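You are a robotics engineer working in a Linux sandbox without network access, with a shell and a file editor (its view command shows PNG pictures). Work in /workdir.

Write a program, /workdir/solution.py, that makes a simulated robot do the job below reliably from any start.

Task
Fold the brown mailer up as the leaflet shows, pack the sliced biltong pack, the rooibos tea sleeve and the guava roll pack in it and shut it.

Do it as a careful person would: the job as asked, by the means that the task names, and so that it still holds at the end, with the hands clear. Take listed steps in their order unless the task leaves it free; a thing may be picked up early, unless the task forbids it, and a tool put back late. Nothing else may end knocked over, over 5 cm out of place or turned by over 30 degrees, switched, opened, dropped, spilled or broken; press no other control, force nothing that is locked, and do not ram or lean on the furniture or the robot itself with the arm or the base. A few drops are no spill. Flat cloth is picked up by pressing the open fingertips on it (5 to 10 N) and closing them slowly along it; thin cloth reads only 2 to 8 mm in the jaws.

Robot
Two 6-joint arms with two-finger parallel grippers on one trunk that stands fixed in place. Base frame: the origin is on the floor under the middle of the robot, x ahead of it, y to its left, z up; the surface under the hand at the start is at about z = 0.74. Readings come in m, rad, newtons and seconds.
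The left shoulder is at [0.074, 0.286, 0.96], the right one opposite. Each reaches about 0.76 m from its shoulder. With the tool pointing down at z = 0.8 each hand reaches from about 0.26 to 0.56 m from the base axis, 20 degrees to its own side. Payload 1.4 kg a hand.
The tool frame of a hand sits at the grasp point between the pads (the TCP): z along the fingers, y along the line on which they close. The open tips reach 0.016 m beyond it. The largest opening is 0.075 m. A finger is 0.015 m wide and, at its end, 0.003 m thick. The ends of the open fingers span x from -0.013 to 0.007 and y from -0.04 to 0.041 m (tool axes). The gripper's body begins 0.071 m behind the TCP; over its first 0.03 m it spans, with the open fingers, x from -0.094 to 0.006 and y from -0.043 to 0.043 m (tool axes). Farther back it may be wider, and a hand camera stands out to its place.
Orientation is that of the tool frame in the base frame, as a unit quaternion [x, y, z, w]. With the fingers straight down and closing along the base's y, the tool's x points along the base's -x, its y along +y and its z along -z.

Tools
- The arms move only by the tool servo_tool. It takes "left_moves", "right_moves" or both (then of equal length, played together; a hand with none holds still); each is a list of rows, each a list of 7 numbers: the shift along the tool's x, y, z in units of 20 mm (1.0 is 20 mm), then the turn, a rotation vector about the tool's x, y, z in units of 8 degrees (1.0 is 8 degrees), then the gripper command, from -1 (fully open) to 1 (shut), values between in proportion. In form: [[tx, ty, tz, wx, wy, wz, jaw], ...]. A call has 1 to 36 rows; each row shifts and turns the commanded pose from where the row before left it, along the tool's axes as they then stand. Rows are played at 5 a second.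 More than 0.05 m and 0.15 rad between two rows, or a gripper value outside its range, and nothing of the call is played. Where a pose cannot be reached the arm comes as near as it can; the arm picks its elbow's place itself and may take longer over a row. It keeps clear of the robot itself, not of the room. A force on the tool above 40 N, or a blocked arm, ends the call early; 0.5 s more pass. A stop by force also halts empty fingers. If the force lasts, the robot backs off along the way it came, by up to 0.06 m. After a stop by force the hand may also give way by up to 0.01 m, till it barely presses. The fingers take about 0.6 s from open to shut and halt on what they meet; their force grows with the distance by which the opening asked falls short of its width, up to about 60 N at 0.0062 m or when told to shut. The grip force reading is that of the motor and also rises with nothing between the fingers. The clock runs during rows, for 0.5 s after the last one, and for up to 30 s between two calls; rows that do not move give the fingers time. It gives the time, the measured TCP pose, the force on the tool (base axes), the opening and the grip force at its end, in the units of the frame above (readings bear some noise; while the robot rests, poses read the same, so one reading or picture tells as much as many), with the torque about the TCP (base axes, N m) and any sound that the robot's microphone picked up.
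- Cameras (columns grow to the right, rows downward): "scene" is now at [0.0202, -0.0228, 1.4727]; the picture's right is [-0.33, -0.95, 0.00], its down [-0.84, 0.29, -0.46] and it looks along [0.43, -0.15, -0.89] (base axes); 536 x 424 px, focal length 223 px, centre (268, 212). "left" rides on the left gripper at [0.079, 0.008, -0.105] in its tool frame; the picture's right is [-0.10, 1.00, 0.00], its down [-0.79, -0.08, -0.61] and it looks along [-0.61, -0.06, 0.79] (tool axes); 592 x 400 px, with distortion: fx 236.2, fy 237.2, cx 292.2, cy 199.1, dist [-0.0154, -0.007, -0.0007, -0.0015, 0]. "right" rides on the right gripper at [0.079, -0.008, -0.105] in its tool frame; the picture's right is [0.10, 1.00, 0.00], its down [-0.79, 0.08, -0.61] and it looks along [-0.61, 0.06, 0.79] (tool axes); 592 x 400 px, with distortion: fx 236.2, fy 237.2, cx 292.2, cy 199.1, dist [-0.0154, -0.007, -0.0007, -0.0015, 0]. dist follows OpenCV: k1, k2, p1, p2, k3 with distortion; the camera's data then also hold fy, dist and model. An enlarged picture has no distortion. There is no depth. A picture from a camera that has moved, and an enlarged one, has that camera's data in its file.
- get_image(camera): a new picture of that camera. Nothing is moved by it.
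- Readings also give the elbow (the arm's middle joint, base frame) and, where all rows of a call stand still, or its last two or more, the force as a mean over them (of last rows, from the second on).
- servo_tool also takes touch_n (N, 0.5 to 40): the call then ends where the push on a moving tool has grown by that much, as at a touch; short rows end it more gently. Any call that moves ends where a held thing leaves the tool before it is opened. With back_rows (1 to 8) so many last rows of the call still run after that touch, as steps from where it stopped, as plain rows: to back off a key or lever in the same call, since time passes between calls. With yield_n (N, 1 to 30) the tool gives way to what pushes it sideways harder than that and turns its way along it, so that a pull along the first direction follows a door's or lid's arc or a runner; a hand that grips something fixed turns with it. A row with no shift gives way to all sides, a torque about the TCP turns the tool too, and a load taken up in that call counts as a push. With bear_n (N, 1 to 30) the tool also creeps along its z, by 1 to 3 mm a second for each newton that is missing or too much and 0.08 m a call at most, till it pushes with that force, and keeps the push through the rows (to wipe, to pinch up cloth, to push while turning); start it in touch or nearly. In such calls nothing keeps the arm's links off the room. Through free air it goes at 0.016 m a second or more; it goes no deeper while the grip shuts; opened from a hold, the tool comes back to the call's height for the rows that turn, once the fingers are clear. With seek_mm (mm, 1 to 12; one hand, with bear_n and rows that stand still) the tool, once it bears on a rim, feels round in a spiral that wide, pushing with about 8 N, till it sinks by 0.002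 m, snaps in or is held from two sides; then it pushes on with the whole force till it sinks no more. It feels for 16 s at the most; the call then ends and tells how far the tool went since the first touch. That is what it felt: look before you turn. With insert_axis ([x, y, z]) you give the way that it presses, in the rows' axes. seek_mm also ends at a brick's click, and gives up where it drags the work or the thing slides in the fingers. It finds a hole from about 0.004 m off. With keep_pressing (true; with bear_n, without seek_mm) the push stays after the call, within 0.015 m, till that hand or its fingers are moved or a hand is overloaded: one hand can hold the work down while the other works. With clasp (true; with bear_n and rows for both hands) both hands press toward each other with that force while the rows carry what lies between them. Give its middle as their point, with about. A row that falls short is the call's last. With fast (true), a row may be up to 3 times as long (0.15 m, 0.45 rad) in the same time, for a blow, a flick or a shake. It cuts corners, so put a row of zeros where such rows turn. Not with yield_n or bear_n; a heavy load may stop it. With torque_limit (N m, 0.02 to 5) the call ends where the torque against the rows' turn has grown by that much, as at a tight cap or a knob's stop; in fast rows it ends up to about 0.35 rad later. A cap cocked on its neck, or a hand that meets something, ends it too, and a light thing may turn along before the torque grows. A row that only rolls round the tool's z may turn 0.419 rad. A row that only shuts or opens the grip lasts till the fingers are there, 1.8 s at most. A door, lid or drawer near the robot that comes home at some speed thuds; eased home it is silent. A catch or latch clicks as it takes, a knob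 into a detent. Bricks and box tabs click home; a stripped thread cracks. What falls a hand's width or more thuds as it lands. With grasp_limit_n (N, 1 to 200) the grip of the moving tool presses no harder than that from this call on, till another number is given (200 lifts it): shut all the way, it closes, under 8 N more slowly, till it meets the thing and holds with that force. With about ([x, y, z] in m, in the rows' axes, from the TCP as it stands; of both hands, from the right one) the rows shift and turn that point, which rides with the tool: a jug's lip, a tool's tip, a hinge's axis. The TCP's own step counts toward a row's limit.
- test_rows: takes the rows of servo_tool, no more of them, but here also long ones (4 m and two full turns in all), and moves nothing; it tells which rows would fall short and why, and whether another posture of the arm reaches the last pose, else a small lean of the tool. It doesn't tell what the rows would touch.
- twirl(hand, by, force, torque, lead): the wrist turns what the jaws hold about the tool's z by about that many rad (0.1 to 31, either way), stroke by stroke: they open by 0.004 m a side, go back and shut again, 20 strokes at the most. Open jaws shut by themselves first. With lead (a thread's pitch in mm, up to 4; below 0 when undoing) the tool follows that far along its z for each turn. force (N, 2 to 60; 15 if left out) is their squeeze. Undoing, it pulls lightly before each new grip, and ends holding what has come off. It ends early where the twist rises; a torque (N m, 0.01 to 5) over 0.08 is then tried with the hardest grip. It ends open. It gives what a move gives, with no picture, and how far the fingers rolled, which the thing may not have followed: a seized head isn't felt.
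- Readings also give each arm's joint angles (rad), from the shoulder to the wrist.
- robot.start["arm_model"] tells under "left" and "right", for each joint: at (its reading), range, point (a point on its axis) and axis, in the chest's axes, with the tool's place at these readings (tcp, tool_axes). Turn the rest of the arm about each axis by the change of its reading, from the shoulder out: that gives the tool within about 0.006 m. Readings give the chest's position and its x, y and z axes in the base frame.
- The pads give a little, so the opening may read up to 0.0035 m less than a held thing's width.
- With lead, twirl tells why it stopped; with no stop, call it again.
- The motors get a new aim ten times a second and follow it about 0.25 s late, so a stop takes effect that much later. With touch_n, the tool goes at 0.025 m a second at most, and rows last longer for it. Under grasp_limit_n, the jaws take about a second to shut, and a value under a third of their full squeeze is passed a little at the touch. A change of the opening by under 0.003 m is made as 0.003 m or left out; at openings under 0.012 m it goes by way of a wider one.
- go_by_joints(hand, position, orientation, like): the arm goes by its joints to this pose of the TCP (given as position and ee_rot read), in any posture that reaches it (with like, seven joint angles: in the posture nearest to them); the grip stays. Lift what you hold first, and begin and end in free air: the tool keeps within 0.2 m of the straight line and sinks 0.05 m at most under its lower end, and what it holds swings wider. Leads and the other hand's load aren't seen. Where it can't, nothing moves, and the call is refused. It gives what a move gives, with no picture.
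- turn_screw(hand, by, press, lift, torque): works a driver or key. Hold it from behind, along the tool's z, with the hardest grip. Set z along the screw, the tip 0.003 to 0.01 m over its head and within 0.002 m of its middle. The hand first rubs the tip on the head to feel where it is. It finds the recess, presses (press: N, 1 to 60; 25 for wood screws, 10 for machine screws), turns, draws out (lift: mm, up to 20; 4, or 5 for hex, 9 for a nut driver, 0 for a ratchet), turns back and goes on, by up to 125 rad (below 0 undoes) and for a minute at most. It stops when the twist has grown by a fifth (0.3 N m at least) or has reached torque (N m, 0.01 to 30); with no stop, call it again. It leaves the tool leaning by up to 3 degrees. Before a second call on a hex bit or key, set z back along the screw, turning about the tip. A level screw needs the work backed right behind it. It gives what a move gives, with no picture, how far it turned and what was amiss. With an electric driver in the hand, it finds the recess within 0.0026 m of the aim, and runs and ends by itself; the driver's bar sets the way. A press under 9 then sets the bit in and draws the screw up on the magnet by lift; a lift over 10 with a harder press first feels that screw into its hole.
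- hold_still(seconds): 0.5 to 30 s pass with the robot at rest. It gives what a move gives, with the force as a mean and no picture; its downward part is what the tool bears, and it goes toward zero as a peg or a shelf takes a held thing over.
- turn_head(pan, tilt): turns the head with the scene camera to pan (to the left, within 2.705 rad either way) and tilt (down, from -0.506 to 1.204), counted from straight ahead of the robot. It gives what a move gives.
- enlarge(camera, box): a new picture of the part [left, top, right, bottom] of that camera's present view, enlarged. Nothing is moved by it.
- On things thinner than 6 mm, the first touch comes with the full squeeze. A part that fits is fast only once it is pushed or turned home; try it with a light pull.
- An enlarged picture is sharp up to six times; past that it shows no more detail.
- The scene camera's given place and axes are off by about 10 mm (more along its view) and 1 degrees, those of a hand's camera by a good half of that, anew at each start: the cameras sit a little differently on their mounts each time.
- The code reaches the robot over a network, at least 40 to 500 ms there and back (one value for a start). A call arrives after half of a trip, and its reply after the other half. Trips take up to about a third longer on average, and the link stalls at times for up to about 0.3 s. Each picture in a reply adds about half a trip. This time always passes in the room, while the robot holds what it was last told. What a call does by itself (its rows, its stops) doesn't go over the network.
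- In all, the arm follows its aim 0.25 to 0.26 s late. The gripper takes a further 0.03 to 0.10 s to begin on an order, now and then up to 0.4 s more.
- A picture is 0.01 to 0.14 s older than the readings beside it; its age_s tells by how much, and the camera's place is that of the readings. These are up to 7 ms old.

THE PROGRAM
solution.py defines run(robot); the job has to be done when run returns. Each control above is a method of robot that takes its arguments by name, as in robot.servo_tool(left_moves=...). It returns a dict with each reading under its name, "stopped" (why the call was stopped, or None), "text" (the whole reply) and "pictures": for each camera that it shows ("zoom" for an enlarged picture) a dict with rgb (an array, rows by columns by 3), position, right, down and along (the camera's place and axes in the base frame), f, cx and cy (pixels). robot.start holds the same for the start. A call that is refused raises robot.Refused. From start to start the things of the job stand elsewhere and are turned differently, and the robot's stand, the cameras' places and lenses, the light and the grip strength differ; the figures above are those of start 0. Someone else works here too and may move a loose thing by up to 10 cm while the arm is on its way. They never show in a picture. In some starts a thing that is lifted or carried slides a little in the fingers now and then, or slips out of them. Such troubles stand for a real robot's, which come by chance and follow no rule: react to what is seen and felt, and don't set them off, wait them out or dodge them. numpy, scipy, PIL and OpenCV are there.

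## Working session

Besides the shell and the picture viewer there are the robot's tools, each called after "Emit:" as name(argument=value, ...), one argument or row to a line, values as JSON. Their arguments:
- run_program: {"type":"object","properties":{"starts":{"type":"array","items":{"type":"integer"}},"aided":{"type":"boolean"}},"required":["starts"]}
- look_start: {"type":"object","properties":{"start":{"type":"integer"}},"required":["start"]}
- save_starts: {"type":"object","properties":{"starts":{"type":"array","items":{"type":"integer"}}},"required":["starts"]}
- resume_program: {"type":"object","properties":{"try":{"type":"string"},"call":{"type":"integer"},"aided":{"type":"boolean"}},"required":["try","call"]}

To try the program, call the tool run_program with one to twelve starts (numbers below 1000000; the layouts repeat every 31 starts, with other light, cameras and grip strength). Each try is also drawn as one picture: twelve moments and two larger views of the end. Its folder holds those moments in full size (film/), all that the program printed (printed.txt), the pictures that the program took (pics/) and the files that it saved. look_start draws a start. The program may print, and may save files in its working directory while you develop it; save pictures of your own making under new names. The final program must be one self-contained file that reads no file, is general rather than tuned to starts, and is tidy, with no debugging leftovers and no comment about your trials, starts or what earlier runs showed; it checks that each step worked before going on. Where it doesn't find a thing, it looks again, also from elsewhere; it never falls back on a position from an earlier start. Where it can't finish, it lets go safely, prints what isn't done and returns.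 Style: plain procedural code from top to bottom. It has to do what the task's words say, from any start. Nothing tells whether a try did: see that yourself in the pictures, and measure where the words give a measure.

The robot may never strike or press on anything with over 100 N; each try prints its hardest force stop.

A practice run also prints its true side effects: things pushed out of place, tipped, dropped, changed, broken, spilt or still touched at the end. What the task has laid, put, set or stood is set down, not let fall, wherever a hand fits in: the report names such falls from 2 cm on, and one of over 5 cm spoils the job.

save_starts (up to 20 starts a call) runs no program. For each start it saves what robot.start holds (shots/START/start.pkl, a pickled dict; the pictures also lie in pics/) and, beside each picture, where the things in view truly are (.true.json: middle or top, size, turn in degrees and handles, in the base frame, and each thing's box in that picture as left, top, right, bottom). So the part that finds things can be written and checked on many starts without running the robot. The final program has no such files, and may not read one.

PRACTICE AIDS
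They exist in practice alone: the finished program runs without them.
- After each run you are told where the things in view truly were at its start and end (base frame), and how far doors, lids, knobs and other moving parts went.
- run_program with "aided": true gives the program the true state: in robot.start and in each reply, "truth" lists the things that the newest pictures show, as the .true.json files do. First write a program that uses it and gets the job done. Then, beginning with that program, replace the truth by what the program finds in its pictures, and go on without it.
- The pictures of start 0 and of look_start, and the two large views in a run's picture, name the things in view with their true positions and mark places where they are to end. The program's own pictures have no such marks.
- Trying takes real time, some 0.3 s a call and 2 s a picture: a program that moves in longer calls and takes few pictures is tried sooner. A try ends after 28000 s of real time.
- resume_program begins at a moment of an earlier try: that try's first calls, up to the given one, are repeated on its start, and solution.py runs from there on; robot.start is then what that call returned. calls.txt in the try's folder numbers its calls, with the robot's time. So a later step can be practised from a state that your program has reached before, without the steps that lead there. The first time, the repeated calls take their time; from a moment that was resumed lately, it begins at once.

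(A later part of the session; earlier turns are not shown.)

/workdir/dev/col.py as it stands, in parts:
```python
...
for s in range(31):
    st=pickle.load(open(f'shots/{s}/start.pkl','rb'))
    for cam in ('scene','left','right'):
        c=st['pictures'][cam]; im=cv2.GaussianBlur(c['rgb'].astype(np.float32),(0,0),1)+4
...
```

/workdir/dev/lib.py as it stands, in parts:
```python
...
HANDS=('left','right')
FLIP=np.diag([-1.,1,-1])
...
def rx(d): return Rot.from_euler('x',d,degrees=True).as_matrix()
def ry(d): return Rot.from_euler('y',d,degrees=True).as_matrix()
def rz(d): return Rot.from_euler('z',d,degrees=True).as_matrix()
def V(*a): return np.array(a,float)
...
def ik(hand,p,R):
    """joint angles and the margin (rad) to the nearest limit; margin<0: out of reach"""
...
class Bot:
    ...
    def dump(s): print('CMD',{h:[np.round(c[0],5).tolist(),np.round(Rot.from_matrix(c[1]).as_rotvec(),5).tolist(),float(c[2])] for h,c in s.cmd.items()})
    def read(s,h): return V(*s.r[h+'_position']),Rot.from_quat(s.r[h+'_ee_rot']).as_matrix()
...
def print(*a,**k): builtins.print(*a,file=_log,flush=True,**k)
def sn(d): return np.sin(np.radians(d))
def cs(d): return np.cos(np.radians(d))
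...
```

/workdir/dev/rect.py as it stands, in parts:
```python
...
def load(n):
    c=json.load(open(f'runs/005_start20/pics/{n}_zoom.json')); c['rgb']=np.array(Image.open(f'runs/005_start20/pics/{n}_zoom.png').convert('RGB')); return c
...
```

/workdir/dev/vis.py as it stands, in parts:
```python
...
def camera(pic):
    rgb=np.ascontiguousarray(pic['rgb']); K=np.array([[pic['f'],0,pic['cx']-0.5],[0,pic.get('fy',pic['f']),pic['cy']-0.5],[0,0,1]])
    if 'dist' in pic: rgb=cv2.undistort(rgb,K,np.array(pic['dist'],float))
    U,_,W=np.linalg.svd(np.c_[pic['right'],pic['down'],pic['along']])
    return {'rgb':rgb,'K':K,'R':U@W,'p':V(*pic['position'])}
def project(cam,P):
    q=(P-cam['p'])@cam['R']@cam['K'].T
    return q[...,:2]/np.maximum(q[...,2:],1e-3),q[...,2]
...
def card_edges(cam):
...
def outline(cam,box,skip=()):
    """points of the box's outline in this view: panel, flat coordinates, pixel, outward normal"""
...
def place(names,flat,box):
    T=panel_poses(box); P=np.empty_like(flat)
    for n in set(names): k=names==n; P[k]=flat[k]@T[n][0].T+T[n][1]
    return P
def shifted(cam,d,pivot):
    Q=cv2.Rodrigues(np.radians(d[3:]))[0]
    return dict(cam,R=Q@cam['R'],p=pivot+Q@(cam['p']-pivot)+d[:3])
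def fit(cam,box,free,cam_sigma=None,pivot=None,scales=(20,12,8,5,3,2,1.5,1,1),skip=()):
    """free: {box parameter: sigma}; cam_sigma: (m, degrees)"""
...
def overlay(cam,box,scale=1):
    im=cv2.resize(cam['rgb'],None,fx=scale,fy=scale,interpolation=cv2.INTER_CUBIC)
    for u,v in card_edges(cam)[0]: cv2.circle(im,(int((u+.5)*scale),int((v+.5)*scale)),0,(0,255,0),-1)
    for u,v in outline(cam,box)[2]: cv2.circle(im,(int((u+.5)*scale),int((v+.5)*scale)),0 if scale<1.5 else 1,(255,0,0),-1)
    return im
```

```bash
cd /workdir; cat > dev/env.py <<'E'
import os,sys
_d=os.getcwd(); os.chdir('/tmp')
exec(open('/workdir/dev/lib.py').read()); exec(open('/workdir/dev/vis.py').read())
os.chdir(_d); print=builtins.print
def true_box(T):
    T={t['name']:t for t in T}; m=T['brown mailer']; box={'x':m['centre'][0],'y':m['centre'][1],'yaw':m['yaw']}
    flat={'front wall':(0,-97.8),'back wall':(0,98),'lid':(0,194.2),'tuck flap':(0,287)}
    for n,s in (('left',-1),('right',1)): flat.update({n+' outer wall':(s*140,0),n+' wall top':(s*179.9,0),n+' inner wall':(s*219.1,0),n+' front ear':(s*127.6,-96.6),n+' back ear':(s*127.6,96.6),n+' lid wing':(s*119.3,194.4)})
    A=[(0,0)];B=[m['centre'][:2]]
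    for n,p in flat.items():
        t=T.get('brown mailer '+n)
        if t and abs(t['centre'][2]-0.7415)<0.002: A.append(p);B.append(t['centre'][:2])
    A=np.array(A)/1000;B=np.array(B)
    if len(A)>4:
        a=(A-A.mean(0))@[1,1j]; b=(B-B.mean(0))@[1,1j]; e=(b*a.conj()).sum(); e/=abs(e); c=B.mean(0)@[1,1j]-e*(A.mean(0)@[1,1j])
        box={'x':c.real,'y':c.imag,'yaw':np.degrees(np.angle(e))}
    N={'front wall':'front','back wall':'back','lid':'lid','tuck flap':'flap'}
    for n,s in (('left','L'),('right','R')): N.update({n+' outer wall':s+'outer',n+' wall top':s+'top',n+' inner wall':s+'inner',n+' front ear':s+'fear',n+' back ear':s+'bear',n+' lid wing':s+'wing'})
    for n,k in N.items():
        if 'brown mailer '+n in T: box[k]=T['brown mailer '+n]['now']
    return box
E
cat > dev/cal1.py <<'E'
exec(open('/workdir/dev/env.py').read())
import time
D=[];ims=[]
for s in (29,21,1):
    log=pickle.load(open(f'runs/014_start{s}/cal.pkl','rb'))
    for h,tag,cmd,r in log:
        box=true_box(r['truth']); cam=camera(r['pictures'][h]); p=V(*r[h+'_position']); R=Rot.from_quat(r[h+'_ee_rot']).as_matrix()
        t0=time.time(); f=fit(cam,box,{},(0.015,4),pivot=p,scales=(30,20,12,8,5,3,2,1.5,1,1)); d=f['d']
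        pt=p+d[:3]; Rt=cv2.Rodrigues(np.radians(d[3:]))[0]@R
        q=ik(h,p,R)[0]; qt=ik(h,pt,Rt)[0]; qc=ik(h,cmd[0],cmd[1])[0]
        D.append(dict(s=s,h=h,tag=tag,p=p,R=R,d=d,q=q,qt=qt,qc=qc,F=r[h+'_contact_force'],M=r[h+'_moment'],good=f['good'],edges=f['edges'],cam=cam,fit=f,box=box))
        if s==29:
            print(h[0],tag,f['good'],f['edges'],np.round(d[:3]*1000,1),np.round(d[3:],1),'dq',np.round(np.degrees(qt-q),1),'sd',np.round(np.sqrt(np.diag(f['cov']))[:3]*1000,1),f'{time.time()-t0:.1f}')
            if h=='left': ims.append(overlay(f['cam'],box))
pickle.dump(D,open('dev/cal.pkl','wb'))
Image.fromarray(np.vstack([np.hstack(ims[0:9:3]),np.hstack([ims[7],ims[10],ims[14]])])).save('pics/m.png')
E
python3 dev/cal1.py
```

```text
Traceback (most recent call last):
  File "/workdir/dev/cal1.py", line 7, in <module>
    box=true_box(r['truth']); cam=camera(r['pictures'][h]); p=V(*r[h+'_position']); R=Rot.from_quat(r[h+'_ee_rot']).as_matrix()
                                                                 ~^^^^^^^^^^^^^^^
KeyError: 'left_position'
```

View /workdir/pics/m.png

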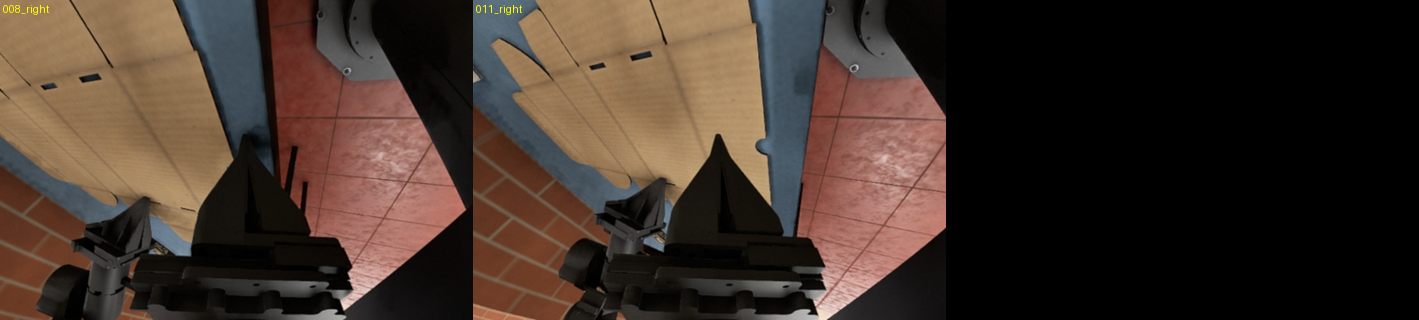

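```bash
cd /workdir; python3 - <<'E'
s=open('dev/cal1.py').read()
s=s.replace("p=V(*r[h+'_position']); R=Rot.from_quat(r[h+'_ee_rot']).as_matrix()","c0=camera(st['pictures'][h]); R0=Rot.from_quat(st[h+'_ee_rot']).as_matrix(); R=cam['R']@c0['R'].T@R0; p=cam['p']-R@R0.T@(c0['p']-st[h+'_position'])")
s=s.replace("    for h,tag","    st=pickle.load(open(f'shots/{s}/start.pkl','rb'))\n    for h,tag").replace("F=r[h+'_contact_force'],M=r[h+'_moment'],","")
open('dev/cal1.py','w').write(s)
E
python3 dev/cal1.py
```

```text
l free 954 1417 [11.6  4.  -9.3] [-2.   1.8 -1. ] dq [ 2.5  3.3 -2.2 -0.3 -2.5 -3.5] sd [0.4 0.4 0.5] 0.1
l free 798 1415 [11.3  6.2 -9.4] [-1.8  1.8 -1.1] dq [ 2.1  3.4 -3.8  1.1 -2.5 -3.2] sd [0.5 0.4 0.3] 0.1
l free 928 1396 [10.2  2.6 -9.6] [-1.9  2.  -1.2] dq [ 2.2  3.4 -2.3 -0.2 -2.5 -3.4] sd [0.4 0.4 0.5] 0.1
l free 997 1516 [12.1 -1.8 -5.9] [-2.2  0.1 -1.3] dq [ 0.9  3.6 -3.4  0.4 -2.4 -2.2] sd [0.2 0.2 0.3] 0.1
l free 1081 1534 [  3.2 -13.7  -0.6] [-2.3 -0.  -0.8] dq [-0.9  1.2 -1.  -1.1 -2.2  0.5] sd [0.2 0.3 0.2] 0.1
l free 876 1314 [ 3.5 -9.4 -8.9] [-0.9  1.3 -2. ] dq [ 0.1  2.7 -2.1 -0.  -2.3 -1.4] sd [0.5 0.3 0.4] 0.1
l free 939 1274 [ 8.  -8.8 -6.7] [-0.7  1.2 -2.6] dq [ 0.3  2.9 -3.5  1.3 -2.4 -2. ] sd [0.4 0.2 0.4] 0.1
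l free 1038 1366 [ -5.8 -13.4  -5.4] [-2.8  0.4 -0.8] dq [-0.9 -0.3  1.9 -2.2 -2.8 -0.3] sd [0.3 0.2 0.3] 0.1
l free 1022 1373 [11.  -7.8 -4.3] [-1.7  0.8 -1.6] dq [ 0.5  3.5 -3.2  0.2 -2.4 -1.5] sd [0.2 0.2 0.4] 0.1
l free 1085 1567 [12.  -2.  -4.8] [-2.  -0.2 -1.5] dq [ 1.   3.7 -3.3  0.4 -2.4 -2.5] sd [0.2 0.2 0.4] 0.1
l free 810 1141 [12.9  3.3 -3. ] [-0.1  1.  -2.4] dq [ 2.1  2.5 -3.5  1.8 -3.2 -3.2] sd [0.4 0.2 0.2] 0.1
l free 997 1509 [12.  -2.2 -5.7] [-2.2  0.1 -1.3] dq [ 0.9  3.6 -3.4  0.4 -2.4 -2.2] sd [0.2 0.2 0.3] 0.1
l free 1292 1823 [  8.2  -4.5 -11.3] [-1.9  1.8 -0.9] dq [ 1.   3.5 -3.9  0.9 -2.6 -1.9] sd [0.2 0.1 0.1] 0.1
l press 1085 1493 [  8.8  -4.  -10.1] [-1.8  1.9 -0.9] dq [ 1.1  3.6 -4.5  1.5 -2.6 -2. ] sd [0.2 0.1 0.1] 0.1
l press 1097 1507 [ 8.7 -4.  -8.6] [-1.9  1.8 -0.9] dq [ 1.1  3.3 -4.4  1.6 -2.6 -2. ] sd [0.2 0.1 0.1] 0.1
l press 1117 1509 [10.6 -2.5 -8.8] [-1.4  1.7 -1.1] dq [ 1.3  3.3 -4.3  1.5 -2.3 -2.2] sd [0.2 0.1 0.1] 0.1
l press 1055 1450 [ 8.  -5.3 -9. ] [-1.6  1.8 -1.2] dq [ 0.8  3.4 -4.5  1.6 -2.4 -2. ] sd [0.2 0.1 0.1] 0.1
l press 1075 1530 [ 7.2 -7.8 -8. ] [-2.   1.7 -1.3] dq [ 0.6  3.3 -4.4  1.5 -2.8 -1.8] sd [0.2 0.1 0.1] 0.1
l press 1090 1379 [  9.   -1.3 -10. ] [-1.6  2.  -0.8] dq [ 1.3  3.6 -4.6  1.7 -2.4 -2.2] sd [0.1 0.1 0.1] 0.1
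l press 1086 1445 [ 7.5 -4.9 -9.5] [-1.6  1.9 -1.2] dq [ 0.8  3.4 -4.5  1.6 -2.4 -2. ] sd [0.2 0.1 0.1] 0.1
l press 1122 1585 [  7.3  -6.1 -12.3] [-1.8  1.8 -1.2] dq [ 0.7  3.7 -4.1  0.9 -2.5 -1.9] sd [0.2 0.1 0.1] 0.1
r free 1201 1736 [ 3.3  8.  -0.3] [ 3.2 -7.4 -0.3] dq [ 1.3 -5.7  7.2 -9.6 -1.1 -1.6] sd [0.3 0.4 0.4] 0.1
r free 834 1388 [ 4.  10.7  5.8] [ 4.  -8.4 -0.5] dq [  1.2  -8.5  13.  -13.7  -1.2  -1.6] sd [0.5 0.5 0.3] 0.1
r free 1182 1663 [ 0.7  8.  -1.5] [ 3.1 -7.2 -0.1] dq [ 1.5 -5.7  7.5 -9.5 -1.1 -1.6] sd [0.3 0.4 0.4] 0.1
r free 1091 1426 [ 2.1  1.1 -0.7] [ 0.5 -7.9 -0.1] dq [  0.7  -5.3   7.8 -10.6  -1.4  -0.6] sd [0.2 0.2 0.3] 0.1
r free 386 1375 [10.4  8.2  0.2] [ 1.7 -3.3 -3.7] dq [ 0.7 -1.2  2.8 -7.7 -0.3 -5.1] sd [0.7 0.4 0.5] 0.1
r free 207 870 [7.5 6.4 9.8] [ 2.8 -1.9 -0.1] dq [-0.4 -1.3  0.4 -2.3  0.9 -0.1] sd [ 7.1 11.4  8.5] 0.1
r free 854 1072 [-2.  16.4 23.4] [ 3.4 -7.7 -0.9] dq [ 2.6 -5.6  6.5 -9.1 -2.8 -2.4] sd [0.4 0.2 0.4] 0.1
r free 945 1186 [-1.1 20.7  4.8] [ 1.8 -8.9 -0.1] dq [  3.4  -7.3  11.2 -13.7  -1.6  -3.6] sd [0.3 0.3 0.2] 0.1
r free 549 1424 [13.7  9.7 12.8] [ 1.3 -3.3 -0.8] dq [ 0.8 -1.7 -1.1 -1.1 -0.5 -1.6] sd [1.2 0.3 0.4] 0.1
r free 1145 1313 [-1.6  4.2  1.8] [ 1.7 -7.8 -0.4] dq [  1.2  -4.9   7.5 -11.4  -1.6  -1.4] sd [0.2 0.2 0.3] 0.1
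r free 123 1077 [11.7  0.6  5.8] [-2.7  2.6  3.6] dq [-0.9  2.1 -7.3  8.6  1.6  4.4] sd [5.  4.1 4.9] 0.1
r free 1091 1398 [ 2.1  1.2 -0.8] [ 0.6 -8.  -0.1] dq [  0.7  -5.2   7.8 -10.7  -1.4  -0.6] sd [0.2 0.2 0.3] 0.1
r free 1284 1354 [ 4.3 17.5  2.4] [ 3.6 -7.8 -0.6] dq [  2.1  -4.9   7.7 -11.2  -1.7  -2.6] sd [0.2 0.1 0.1] 0.1
r press 1236 1296 [ 4.1 18.2  3.2] [ 3.5 -7.8 -0.6] dq [  2.2  -4.8   7.7 -11.4  -1.8  -2.7] sd [0.2 0.1 0.1] 0.1
r press 1215 1275 [ 4.1 19.1  3.2] [ 3.5 -7.9 -0.6] dq [  2.3  -4.7   7.7 -11.4  -1.9  -2.7] sd [0.2 0.1 0.1] 0.1
r press 1247 1309 [ 5.5 19.5  6.4] [ 3.7 -8.1 -0.8] dq [  2.4  -4.4   6.7 -10.9  -2.2  -2.8] sd [0.2 0.1 0.1] 0.1
r press 1249 1307 [ 3.2 19.8  3.7] [ 3.5 -8.1 -0.4] dq [  2.6  -4.8   7.8 -11.4  -2.1  -2.8] sd [0.2 0.1 0.1] 0.1
r press 707 1288 [ 2.7 20.7  4.6] [ 3.7 -7.7 -0.6] dq [  2.6  -4.7   7.5 -11.3  -1.7  -3. ] sd [0.3 0.6 0.1] 0.1
r press 1221 1255 [ 4.9 17.3  2.2] [ 3.4 -8.2 -0.6] dq [  2.2  -4.9   8.  -11.6  -2.2  -2.7] sd [0.2 0.1 0.1] 0.1
r press 1224 1277 [ 3.4 20.3  3.2] [ 3.5 -8.1 -0.4] dq [  2.6  -4.7   7.6 -11.4  -2.1  -2.8] sd [0.2 0.1 0.1] 0.1
r press 1334 1398 [ 3.3 19.2  2. ] [ 3.4 -7.9 -0.3] dq [  2.5  -4.8   7.6 -11.1  -1.9  -2.7] sd [0.2 0.1 0.1] 0.1
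```

View /workdir/pics/m.png

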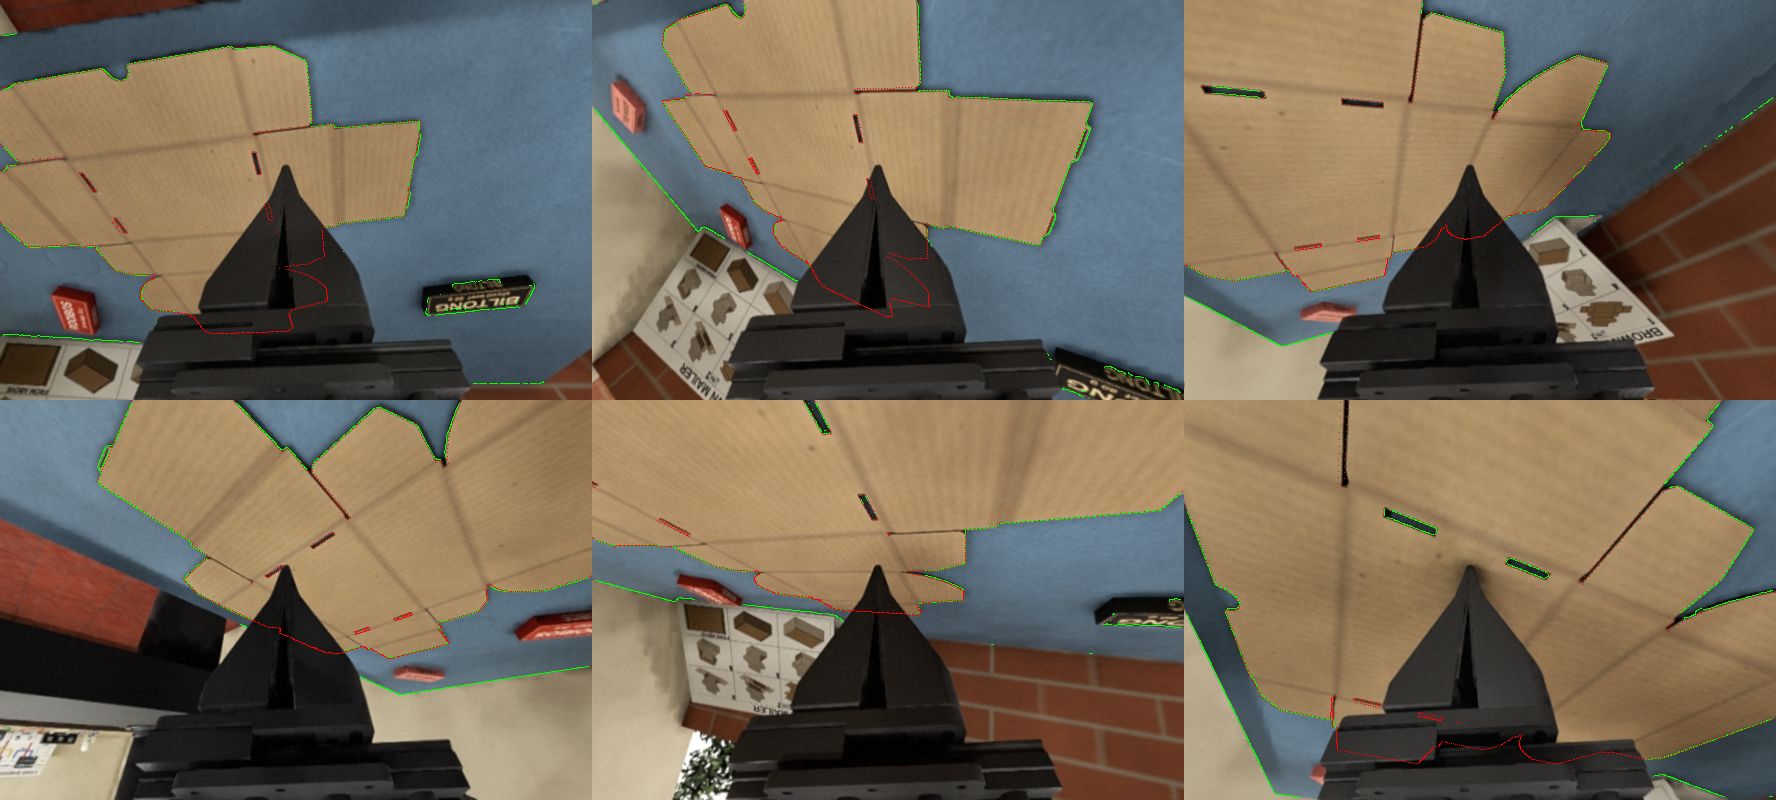

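```bash
cd /workdir; cat >> dev/vis.py <<'E'
def swing_search(cam,box,pivot,span=10,step=2):
    """the turn of the hand about the pivot that lays the box's outline best on the picture's edges"""
    E,N=card_edges(cam); names,flat,uv,nn,mask=outline(cam,box); H,W=mask.shape
    if len(E)<20 or len(uv)<20: return cam
    near=np.empty((8,H,W),np.float32)
    for b in range(8):
        m=np.ones((H,W),np.uint8); e=np.round(E[N@V(cs(45*b),sn(45*b))>0.8]).astype(int); m[e[:,1],e[:,0]]=0
        near[b]=np.exp(-cv2.distanceTransform(m,cv2.DIST_L2,3)**2/(2*8**2))
    P=place(names,flat,box)[::2]; bins=np.round(np.arctan2(nn[::2,1],nn[::2,0])/(np.pi/4)).astype(int)%8
    best=(-1,cam); g=np.arange(-span,span+0.1,step)
    for a in g:
        for b in g:
            for c in g[abs(g)<=0.6*span+0.01]:
                if a*a+b*b+c*c>span*span*1.3: continue
                k=shifted(cam,np.r_[0,0,0,a,b,c],pivot); q=np.round(project(k,P)[0]).astype(int)
                ok=(q>=0).all(1)&(q[:,0]<W)&(q[:,1]<H); s=near[bins[ok],q[ok,1],q[ok,0]].sum()
                if s>best[0]: best=(s,k)
    return best[1]
E
python3 - <<'E'
s=open('dev/cal1.py').read()
s=s.replace("f=fit(cam,box,{},(0.015,4),pivot=p,scales=(30,20,12,8,5,3,2,1.5,1,1)); d=f['d']","f=fit(swing_search(cam,box,p),box,{},(0.015,4),pivot=p,scales=(15,10,8,6,5,4,3,2,1.5,1,1)); Q=f['cam']['R']@cam['R'].T; d=np.r_[f['cam']['p']+Q@(p-cam['p'])-p,Rot.from_matrix(Q).as_rotvec(degrees=True)]")
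s=s.replace("if s==29:","if f['good']<0.5*f['edges']:")
s=s.replace("Image.fromarray","#")
open('dev/cal1.py','w').write(s)
E
python3 dev/cal1.py
cat > dev/cal2.py <<'E'
exec(open('/workdir/dev/env.py').read())
from scipy.optimize import least_squares
def fk(hand,q):
    A=rz(np.degrees(q[0])); p3=q[1]+q[2]-np.pi/2; p4=p3+q[3]
    r=0.02+0.264*np.sin(q[1])+0.245*np.cos(p3)+0.06*np.sin(p3)+0.074*np.cos(p4); z=0.264*np.cos(q[1])-0.245*np.sin(p3)+0.06*np.cos(p3)-0.074*np.sin(p4)
    R=A@ry(np.degrees(p4)-90)@rx(np.degrees(q[4]))@rz(np.degrees(q[5]))@FLIP
    return V(0.06,0.3 if hand=='left' else -0.3,0.96)+A@V(r,0,z)+R@V(0.044,0,0.1663),R
def grav(hand,q):
    # lever arms of a mass at the hand, per joint
    def h(q):
        p,R=fk(hand,q); return (p+R@V(-0.044,0,-0.12))[2]
    return np.array([-(h(q+np.eye(6)[i]*1e-4)-h(q))/1e-4 for i in range(6)])
D=pickle.load(open('dev/cal.pkl','rb'))
for d in D: d['g']=grav(d['h'],d['q'])
for mode in ('off','off+mount','off+mount+sag'):
  print(mode)
  for s in (29,21,1):
    for h in HANDS:
        S=[d for d in D if d['s']==s and d['h']==h and d['good']>0.45*d['edges'] and d['tag']=='free']
        def res(x,S=S):
            o=[]
            for d in S:
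                p,R=fk(h,d['q']+np.radians(x[:6]+x[12:18]*d['g']*3))
                p=p+R@x[6:9]/1000; R=R@Rot.from_rotvec(x[9:12],degrees=True).as_matrix()
                Rt=Rot.from_rotvec(d['d'][3:],degrees=True).as_matrix()@d['R']
                o.append(np.r_[(d['p']+d['d'][:3]-p)*1000,Rot.from_matrix(Rt@R.T).as_rotvec(degrees=True)*3])
            return np.array(o)
        pr=np.r_[[1/10]*6,[1/10 if 'mount' in mode else 1e3]*3,[1/3 if 'mount' in mode else 1e3]*3,[1/3 if 'sag' in mode else 1e3]*6]
        x=least_squares(lambda x:np.r_[res(x).ravel(),x*pr],np.zeros(18)).x
        print(s,h[0],len(S),'rms',np.round(np.sqrt((res(x)**2).mean(0))/[1,1,1,3,3,3],1),np.round(x[:6],1),np.round(x[6:12],1),np.round(x[12:],1) if 'sag' in mode else '')
E
python3 dev/cal2.py
```

```text
r press 554 1296 [ 3.7 11.9  2.5] [ 4.2 -7.9 -1.2] dq [  1.3  -5.8   9.8 -12.9  -1.2  -2.4] sd [0.3 1.3 0.2] 0.1
r press 489 1275 [4.9 3.8 2.5] [ 4.8 -7.7 -1.4] dq [  0.1  -6.6  11.2 -13.8  -0.4  -1.5] sd [0.4 2.  0.3] 0.1
r press 485 1307 [4.1 5.4 2.8] [ 4.9 -8.  -1.1] dq [  0.4  -6.7  11.4 -14.   -0.7  -1.5] sd [0.5 2.  0.3] 0.1
r press 509 1288 [4.3 1.8 4.1] [ 5.1 -7.4 -1.3] dq [ -0.3  -6.6  11.2 -13.6   0.2  -1.1] sd [0.3 0.5 0.3] 0.1
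r press 478 1277 [5.  1.5 2.4] [ 5.1 -7.9 -1.2] dq [ -0.2  -7.   12.1 -14.4  -0.3  -1. ] sd [0.5 2.  0.3] 0.1
off
29 l 13 rms [5.4 6.  2.9 0.1 0.2 0.2] [ 0.9  2.8 -2.6  0.3 -2.4 -2.2] [-0.  0.  0. -0.  0. -0.] 
29 r 13 rms [4.  5.9 3.7 0.4 0.5 0.5] [  1.9  -5.4   7.1 -10.1  -1.8  -1.8] [-0. -0.  0.  0.  0.  0.] 
21 l 13 rms [3.5 2.9 2.2 0.3 0.4 0.2] [-1.6  0.4  0.3 -1.5  1.8  2. ] [-0. -0.  0.  0. -0.  0.] 
21 r 13 rms [1.1 2.6 1.2 0.5 0.5 0.2] [ 1.4  1.3 -1.3  1.1 -2.2  3.2] [ 0.  0.  0.  0.  0. -0.] 
1 l 13 rms [5.  3.3 2.3 0.6 0.7 0.3] [-0.8  2.2 -1.1 -1.1 -0.6 -2.4] [-0. -0.  0. -0.  0.  0.] 
1 r 13 rms [2.2 3.9 2.2 0.2 0.3 0.3] [-1.3  1.8 -2.   3.1  0.9 -3.1] [ 0.  0. -0. -0.  0. -0.] 
off+mount
29 l 13 rms [0.9 1.3 0.7 0.1 0.2 0.2] [ 1.3  0.5 -0.1  0.4 -2.8 -2.4] [-11.6   1.9   8.1  -0.3   0.1   0.1] 
29 r 13 rms [3.7 3.4 2.9 0.5 0.6 0.3] [  2.2  -6.    8.4 -10.7  -1.3  -1.7] [-5.8 -5.3 -0.1  0.6  0.1  0.5] 
21 l 13 rms [0.9 1.  1.2 0.2 0.2 0.2] [-0.9 -0.5  0.6 -0.8  2.   1.4] [-1.9 -6.5  5.3  0.3 -0.1  0.3] 
21 r 13 rms [1.  1.3 0.7 0.2 0.2 0.2] [ 1.   0.7 -1.1  0.8 -2.1  3.1] [ 1.5  3.   2.7 -0.   0.9 -0.5] 
1 l 13 rms [1.1 1.  0.6 0.2 0.2 0.2] [ 0.2 -0.2  0.6 -1.  -0.9 -2.8] [-5.6 -5.3 11.  -0.1  1.1  0.6] 
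1 r 13 rms [1.8 2.6 1.4 0.3 0.4 0.3] [-1.6  2.  -2.3  3.   0.7 -2.7] [ 2.2  4.6 -0.2 -0.2  0.3 -0.1] 
off+mount+sag
29 l 13 rms [0.5 1.2 0.6 0.1 0.1 0.2] [ 1.3  0.4 -1.2  0.4 -2.7 -2.4] [-11.6   2.1   8.8  -0.2   0.1   0.1] [-0.  -0.1  1.5  0.8 -0.3  0. ]
29 r 13 rms [2.4 3.  2.  0.7 0.6 0.3] [  2.3  -9.4   8.2 -10.7  -1.2  -1.8] [-5.7 -6.   1.5  0.6  0.3  0.6] [ 0.   2.5  0.9 -3.8  9.8  0. ]
21 l 13 rms [0.8 0.9 1.1 0.1 0.1 0.2] [-0.9 -1.6  0.3 -0.7  2.1  1.5] [-2.  -6.2  6.9  0.3 -0.1  0.3] [0.  0.8 0.5 1.8 1.1 0. ]
21 r 13 rms [0.8 1.1 0.3 0.1 0.2 0.2] [ 1.   1.2 -2.   0.9 -2.1  3.2] [ 1.5  2.9  4.   0.   0.9 -0.5] [ 0.  -0.6  1.3  2.3 -0.2  0. ]
1 l 13 rms [0.6 0.9 0.5 0.1 0.1 0.2] [ 0.2 -0.7 -0.7 -1.  -0.9 -2.8] [-5.6 -4.9 12.2 -0.   1.1  0.6] [-0.   0.1  2.1  0.8  1.1  0. ]
1 r 13 rms [1.2 2.4 1.  0.4 0.2 0.3] [-1.6  3.2 -3.2  3.1  0.6 -2.6] [ 2.2  4.6  0.5 -0.2  0.2 -0.1] [ 0.  -1.1  1.   3.  -4.7  0. ]<string>:134: RuntimeWarning: overflow encountered in square
```

```bash
cd /workdir; cat > dev/cal3.py <<'E'
exec(open('/workdir/dev/cal2.py').read().split("for mode in")[0])
for s,h in ((29,'right'),(1,'right')):
    S=[d for d in D if d['s']==s and d['h']==h]
    def res(x,S):
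        o=[]
        for d in S:
            p,R=fk(h,d['q']+np.radians(x[:6]))
            p=p+R@x[6:9]/1000; R=R@Rot.from_rotvec(x[9:12],degrees=True).as_matrix()
            Rt=Rot.from_rotvec(d['d'][3:],degrees=True).as_matrix()@d['R']
            o.append(np.r_[(d['p']+d['d'][:3]-p)*1000,Rot.from_matrix(Rt@R.T).as_rotvec(degrees=True)*3])
        return np.array(o)
    x=least_squares(lambda x:np.r_[res(x,S[:13]).ravel(),x*0.1],np.zeros(12),loss='soft_l1').x
    print(x)
    for i,(d,r) in enumerate(zip(S[:13],res(x,S))): print(d['good'],d['edges'],np.round(r/[1,1,1,3,3,3],1),'track',np.round(np.degrees(d['q']-d['qc']),2),'move',np.round(np.degrees(d['qc']-S[i-1]['qc'])))
E
python3 dev/cal3.py
```

```text
[  2.09   -5.95    8.369 -11.245  -1.374   0.145  -3.753  -3.453  -0.61    0.491   0.421   2.427]
1195 1736 [-2.3  1.4  2.4  0.3  0.4 -0. ] track [-0.6  -0.58  1.01 -0.06  0.37  0.84] move [ -4. -22.  20.   2.   0. -56.]
833 1388 [-7.2 -5.3 -1.9  0.7 -0.8 -0.1] track [-0.43 -1.29  0.21 -0.21  0.37  0.39] move [  2.  26. -43.  17.  -0.  -2.]
1180 1663 [-4.6  1.5  1.3  0.1  0.6  0.2] track [ 0.16  0.65  0.84  0.18  0.33 -0.21] move [ -2. -26.  43. -17.   0.   2.]
1092 1426 [-0.5 -3.9 -1.1  0.1 -0.4 -0. ] track [ 0.29 -0.67 -0.49  0.71 -0.45 -0.28] move [-17.   3.  11. -20.  26.  16.]
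1181 1375 [ 0.7 -0.3  1.8 -0.2 -0.5 -0.5] track [-0.47  1.08 -0.74  0.32 -0.17 -0.03] move [ 4. -2. -1. -1.  4. 84.]
751 870 [ 0.1  9.4  2.  -0.7 -0.  -0.1] track [-0.39 -1.54  2.29 -0.97  0.38  0.41] move [ 24.   2.  -2. -13. -28. -19.]
854 1072 [-3.4  1.1  0.1 -0.7  0.2 -0. ] track [-0.19 -0.78  1.34 -0.87  0.36  0.99] move [-10.   4. -11.   1.  -6. -17.]
817 1186 [-9.6 -1.  -3.9  0.2 -0.2  0.1] track [-0.22 -0.78  0.78 -0.19  0.08  0.18] move [ -9.   9. -20.  45.  18.  70.]
1142 1424 [ 4.   3.4  5.7 -0.1 -0.1 -0.3] track [-0.24  0.79 -0.48  0.23  0.22  0.49] move [  0. -29.  56. -50.  -3. -83.]
1143 1313 [ 3.3  0.8 -0.5  0.2 -1.  -0.5] track [ 0.38 -0.93  0.04  0.4  -0.66  0.18] move [ -2.  11. -13.   2.  28. -46.]
777 1077 [ 0.8 -0.3  0.1 -0.8 -0.1 -0.5] track [-0.21 -0.46 -0.64  0.81  0.43 -0.65] move [  9.   1.   4. -26. -42.   5.]
1091 1398 [-0.3 -3.7 -1.3  0.1 -0.5 -0. ] track [ 0.36 -0.69  0.47 -0.24 -0.5  -0.55] move [-16.   4. -14.  41.  29.   7.]
1284 1354 [-5.2 -0.4 -6.   0.2  0.4 -0.2] track [-0.24 -1.1   1.27 -0.88  0.27 -0.4 ] move [ 21.  19. -31.  17. -26.  40.]
[-1.483  2.184 -2.311  3.009  0.675 -2.811  1.745  4.012 -1.151 -0.194  0.157 -0.146]
926 1384 [ 2.2 -1.9 -1.2 -0.1 -0.3 -0.1] track [-0.32 -0.53  0.47  0.21  0.37  0.5 ] move [-10. -27.  28.  -1.  -0. -50.]
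899 1362 [ 3.2  0.1  1.7 -0.1 -0.4 -0.1] track [-0.17 -1.01  1.11 -0.71  0.42  0.35] move [  2.  26. -43.  17.  -0.  -2.]
915 1364 [ 1.3 -0.4 -1.3 -0.2 -0.2  0.1] track [ 0.26  0.87 -0.32  0.19  0.39 -0.32] move [ -2. -26.  43. -17.   0.   2.]
1023 1182 [ 0.2  4.   1.8 -0.1  0.3  0.2] track [ 0.21 -0.91  0.02 -0.09 -0.62 -0.53] move [-17.   3.  11. -20.  26.  16.]
1150 1389 [-0.3 -0.4 -0.8  0.2  0.4 -0.1] track [-0.01  0.44 -0.13  0.21 -0.35 -0.73] move [ 4. -2. -1. -1.  4. 84.]
1222 1410 [-0.1 -6.  -2.   0.1  0.1  0.2] track [ 0.17 -0.84  0.4   0.86  0.57  0.06] move [ 24.   2.  -2. -13. -28. -19.]
772 1340 [-1.6  1.7 -0.9  0.5  0.   0.6] track [ 0.52 -1.02  1.12 -0.76  0.53  0.21] move [-10.   4. -11.   1.  -6. -17.]
1064 1299 [ 2.4  2.1  1.9 -0.1 -0.5  0.1] track [ 0.4  -1.34  1.41 -0.48  0.44 -0.36] move [ -9.   9. -20.  45.  18.  70.]
721 1011 [ 0.5 -0.3 -2.5  0.2  0.2  0.2] track [ 0.1   0.62 -0.6   0.77  0.74  0.57] move [  0. -29.  56. -50.  -3. -83.]
1151 1351 [-1.3  0.5  1.1 -0.3  0.7  0.4] track [ 0.19 -0.55  0.21  0.71 -0.74  0.37] move [ -2.  11. -13.   2.  28. -46.]
1026 1325 [-0.6 -1.5 -0.4  0.5  0.3  0.2] track [-0.17 -0.96 -0.58  0.76  0.34 -0.25] move [  9.   1.   4. -26. -42.   5.]
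1024 1194 [ 0.2  4.   1.8 -0.1  0.2  0.2] track [ 0.23 -0.84  0.75 -0.38 -0.33 -0.42] move [-16.   4. -14.  41.  29.   7.]
1361 1632 [ 3.8 -3.7  1.2 -0.  -0.5 -0.3] track [-0.11 -1.1   1.   -0.56  0.49 -0.63] move [ 28.  24. -38.  21. -26.  34.]
```

```bash
cd /workdir; cat > dev/cal3.py <<'E'
exec(open('/workdir/dev/cal2.py').read().split("for mode in")[0])
Q0=V(0,0.6,1.8,0.5,0,0)
for mode in ('gain','back','gain+back','shift','gain+shift'):
  print(mode)
  for s in (29,21,1):
    for h in HANDS:
        S=[d for d in D if d['s']==s and d['h']==h][:13]
        for i,d in enumerate(S): d['dir']=np.sign(d['q']-d['qc'])
        def res(x,S=S):
            o=[]
            for d in S:
                p,R=fk(h,d['q']+np.radians(x[:6]+x[12:18]*(d['q']-Q0)+x[18:24]*d['dir']))
                p=p+R@x[6:9]/1000+x[24:27]/1000; R=R@Rot.from_rotvec(x[9:12],degrees=True).as_matrix()
                Rt=Rot.from_rotvec(d['d'][3:],degrees=True).as_matrix()@d['R']
                o.append(np.r_[(d['p']+d['d'][:3]-p)*1000,Rot.from_matrix(Rt@R.T).as_rotvec(degrees=True)*3])
            return np.array(o)
        pr=np.r_[[1/10]*6,[1/10]*3,[1]*3,[1/3 if 'gain' in mode else 1e3]*6,[1/1 if 'back' in mode else 1e3]*6,[1/20 if 'shift' in mode else 1e3]*3]
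        x=least_squares(lambda x:np.r_[res(x).ravel(),x*pr],np.zeros(27)).x
        print(s,h[0],'rms',np.round(np.sqrt((res(x)**2).mean(0))/[1,1,1,3,3,3],1),np.round(x[:6],1),np.round(x[6:9]),np.round(x[12:18],1) if 'gain' in mode else '',np.round(x[18:24],1) if 'back' in mode else '',np.round(x[24:]) if 'shift' in mode else '')
E
python3 dev/cal3.py
```

```text
gain
29 l rms [0.5 1.  0.7 0.1 0.1 0.2] [ 0.8  0.5 -0.1  0.3 -2.8 -2.4] [-12.   2.   7.] [-0.9 -0.8 -0.6 -0.6 -0.2 -0. ]  
29 r rms [1.8 2.  2.2 0.6 0.6 0.4] [  1.2  -7.2   9.2 -10.5  -1.1  -2.3] [-5. -6.  4.] [ 2.3  0.4 -1.7 -1.  -1.  -0. ]  
21 l rms [0.7 0.8 1.1 0.1 0.2 0.2] [-1.1 -0.6  0.6 -0.5  2.   1.2] [-2. -7.  6.] [-0.6  0.1 -0.4 -0.7 -0.5  0. ]  
21 r rms [0.5 0.8 0.4 0.2 0.2 0.2] [ 1.6  0.8 -1.2  0.9 -2.   3.6] [1. 3. 2.] [-1.2 -1.2 -0.5 -0.6 -0.3  0. ]  
1 l rms [0.7 0.8 0.7 0.1 0.2 0.2] [ 0.  -0.4  0.8 -0.9 -0.9 -3.3] [-6. -5. 11.] [-0.4 -0.9 -0.9 -0.8 -0.3  0. ]  
1 r rms [1.  1.6 1.1 0.3 0.2 0.3] [-0.5  2.5 -2.5  3.   0.7 -2.6] [ 2.  5. -3.] [-2.2 -1.2 -0.2 -0.5  0.2  0. ]  
back
29 l rms [0.8 1.  0.7 0.1 0.2 0.2] [ 1.2  0.7 -0.2  0.2 -2.8 -2.4] [-12.   2.   7.]  [ 0.1  0.   0.  -0.  -0.   0.1] 
29 r rms [2.8 3.1 2.7 0.6 0.6 0.4] [  2.1  -6.8   8.6 -10.6  -1.5  -2.2] [-5. -5.  3.]  [-0.1 -0.2  0.1 -0.1  0.5  0. ] 
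21 l rms [0.6 0.5 1.2 0.2 0.2 0.2] [-0.9 -0.4  0.6 -0.9  2.1  1.2] [-2. -7.  5.]  [ 0.1 -0.1 -0.  -0.  -0.   0.1] 
21 r rms [1.  1.2 0.6 0.2 0.2 0.2] [ 1.   0.8 -1.1  0.8 -2.   3.6] [1. 3. 2.]  [ 0.1  0.  -0.1 -0.1 -0.1  0. ] 
1 l rms [0.9 0.6 0.6 0.2 0.2 0.2] [ 0.2 -0.2  0.7 -1.1 -0.9 -3.4] [-6. -6. 11.]  [ 0.1 -0.   0.  -0.   0.   0. ] 
1 r rms [1.3 2.  1.3 0.4 0.3 0.2] [-1.6  2.5 -2.6  3.   0.8 -2.6] [ 3.  5. -2.]  [ 0.2  0.1  0.1  0.2 -0.3  0. ] 
gain+back
29 l rms [0.4 0.8 0.7 0.1 0.1 0.2] [ 0.9  0.6 -0.1  0.4 -3.1 -2.5] [-12.   2.   7.] [-0.6 -0.7 -0.6 -0.6 -1.2  0. ] [ 0.1  0.1  0.  -0.  -0.2  0.1] 
29 r rms [1.7 1.7 2.1 0.6 0.6 0.4] [  1.1  -7.3   9.3 -10.8  -1.6  -2.3] [-6. -6.  4.] [ 2.5 -0.3 -2.  -0.7  0.4  0.1] [ 0.1 -0.2 -0.1  0.1  0.4 -0.1] 
21 l rms [0.5 0.4 1.1 0.1 0.2 0.1] [-1.  -0.6  0.6 -0.5  2.   1.2] [-2. -7.  6.] [-0.2  0.1 -0.4 -0.7 -0.5  0.1] [ 0.1  0.  -0.  -0.  -0.   0.1] 
21 r rms [0.6 0.7 0.4 0.2 0.2 0.2] [ 1.6  0.8 -1.1  0.9 -1.9  3.6] [1. 3. 2.] [-1.1 -1.  -0.5 -0.7 -0.4  0. ] [ 0.   0.  -0.1 -0.1 -0.   0.1] 
1 l rms [0.5 0.5 0.7 0.1 0.2 0.2] [ 0.2 -0.4  0.8 -0.9 -0.9 -3.3] [-6. -5. 11.] [ 0.1 -0.9 -0.9 -0.8 -0.3  0. ] [ 0.1 -0.   0.  -0.  -0.   0. ] 
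1 r rms [0.5 1.2 1.  0.3 0.2 0.3] [-0.6  2.7 -2.7  3.1  1.2 -2.6] [ 2.  5. -3.] [-2.  -1.2 -0.4 -0.7 -1.4  0. ] [ 0.2  0.2  0.1  0.2 -0.4  0.1] 
shift
29 l rms [0.9 1.1 0.6 0.1 0.2 0.2] [ 0.9 -0.   0.5  0.1 -2.8 -2.1] [-12.   2.   8.]   [ 4.  2. -0.]
29 r rms [1.3 0.7 1.1 0.2 0.3 0.2] [ 0.2 -1.5  1.3 -8.5 -1.1 -0.5] [-6. -7.  1.]   [-32.   1.   0.]
21 l rms [0.8 0.9 1.2 0.1 0.2 0.2] [-0.5 -0.3  0.7 -1.   2.   0.8] [-2. -7.  5.]   [-1. -2.  1.]
21 r rms [0.8 0.9 0.3 0.1 0.1 0.2] [ 0.6 -0.4  0.1  1.  -2.   4. ] [1. 3. 1.]   [ 3.  5. -5.]
1 l rms [1.  1.  0.6 0.1 0.2 0.2] [ 0.5 -0.3  0.4 -0.7 -0.9 -3.6] [-6. -6. 10.]   [-1. -1. -2.]
1 r rms [1.  1.5 0.7 0.1 0.2 0.2] [-0.3 -0.4  1.4  1.8  0.8 -3.7] [2. 5. 0.]   [17. -3. -1.]
gain+shift
29 l rms [0.4 0.8 0.7 0.1 0.2 0.2] [ 0.6 -0.4  0.6  0.5 -2.8 -2.1] [-12.   2.   8.] [-0.7 -0.3 -0.7 -0.7 -0.3  0. ]  [ 4.  1. -2.]
29 r rms [1.2 0.7 1.  0.2 0.2 0.2] [ 0.7 -0.1  0.1 -8.7 -1.  -0.4] [-6. -7.  2.] [-1.1 -1.  -0.2 -0.2 -0.6 -0. ]  [-37.  -1.   5.]
21 l rms [0.6 0.8 1.1 0.1 0.1 0.2] [-0.8 -1.2  0.9 -0.2  2.   0.9] [-2. -6.  5.] [-0.3  0.4 -0.5 -0.7 -0.4  0.1]  [ 1. -3. -3.]
21 r rms [0.4 0.7 0.4 0.1 0.1 0.2] [ 0.9 -0.7  0.3  1.1 -2.   3.9] [1. 3. 0.] [-0.5 -0.6 -0.8 -0.7 -0.3  0. ]  [ 4.  6. -5.]
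1 l rms [0.6 0.8 0.7 0.1 0.2 0.2] [ 0.3 -1.4  1.1 -0.2 -0.9 -3.5] [-6. -5. 10.] [-0.1 -0.1 -0.9 -0.9 -0.1  0. ]  [ 2. -2. -6.]
1 r rms [0.5 1.1 0.7 0.1 0.2 0.2] [ 0.2 -0.6  0.8  2.7  0.8 -3.9] [ 2.  5. -1.] [-1.  -0.1 -0.6 -0.8 -0.   0. ]  [16. -4. -5.]
```

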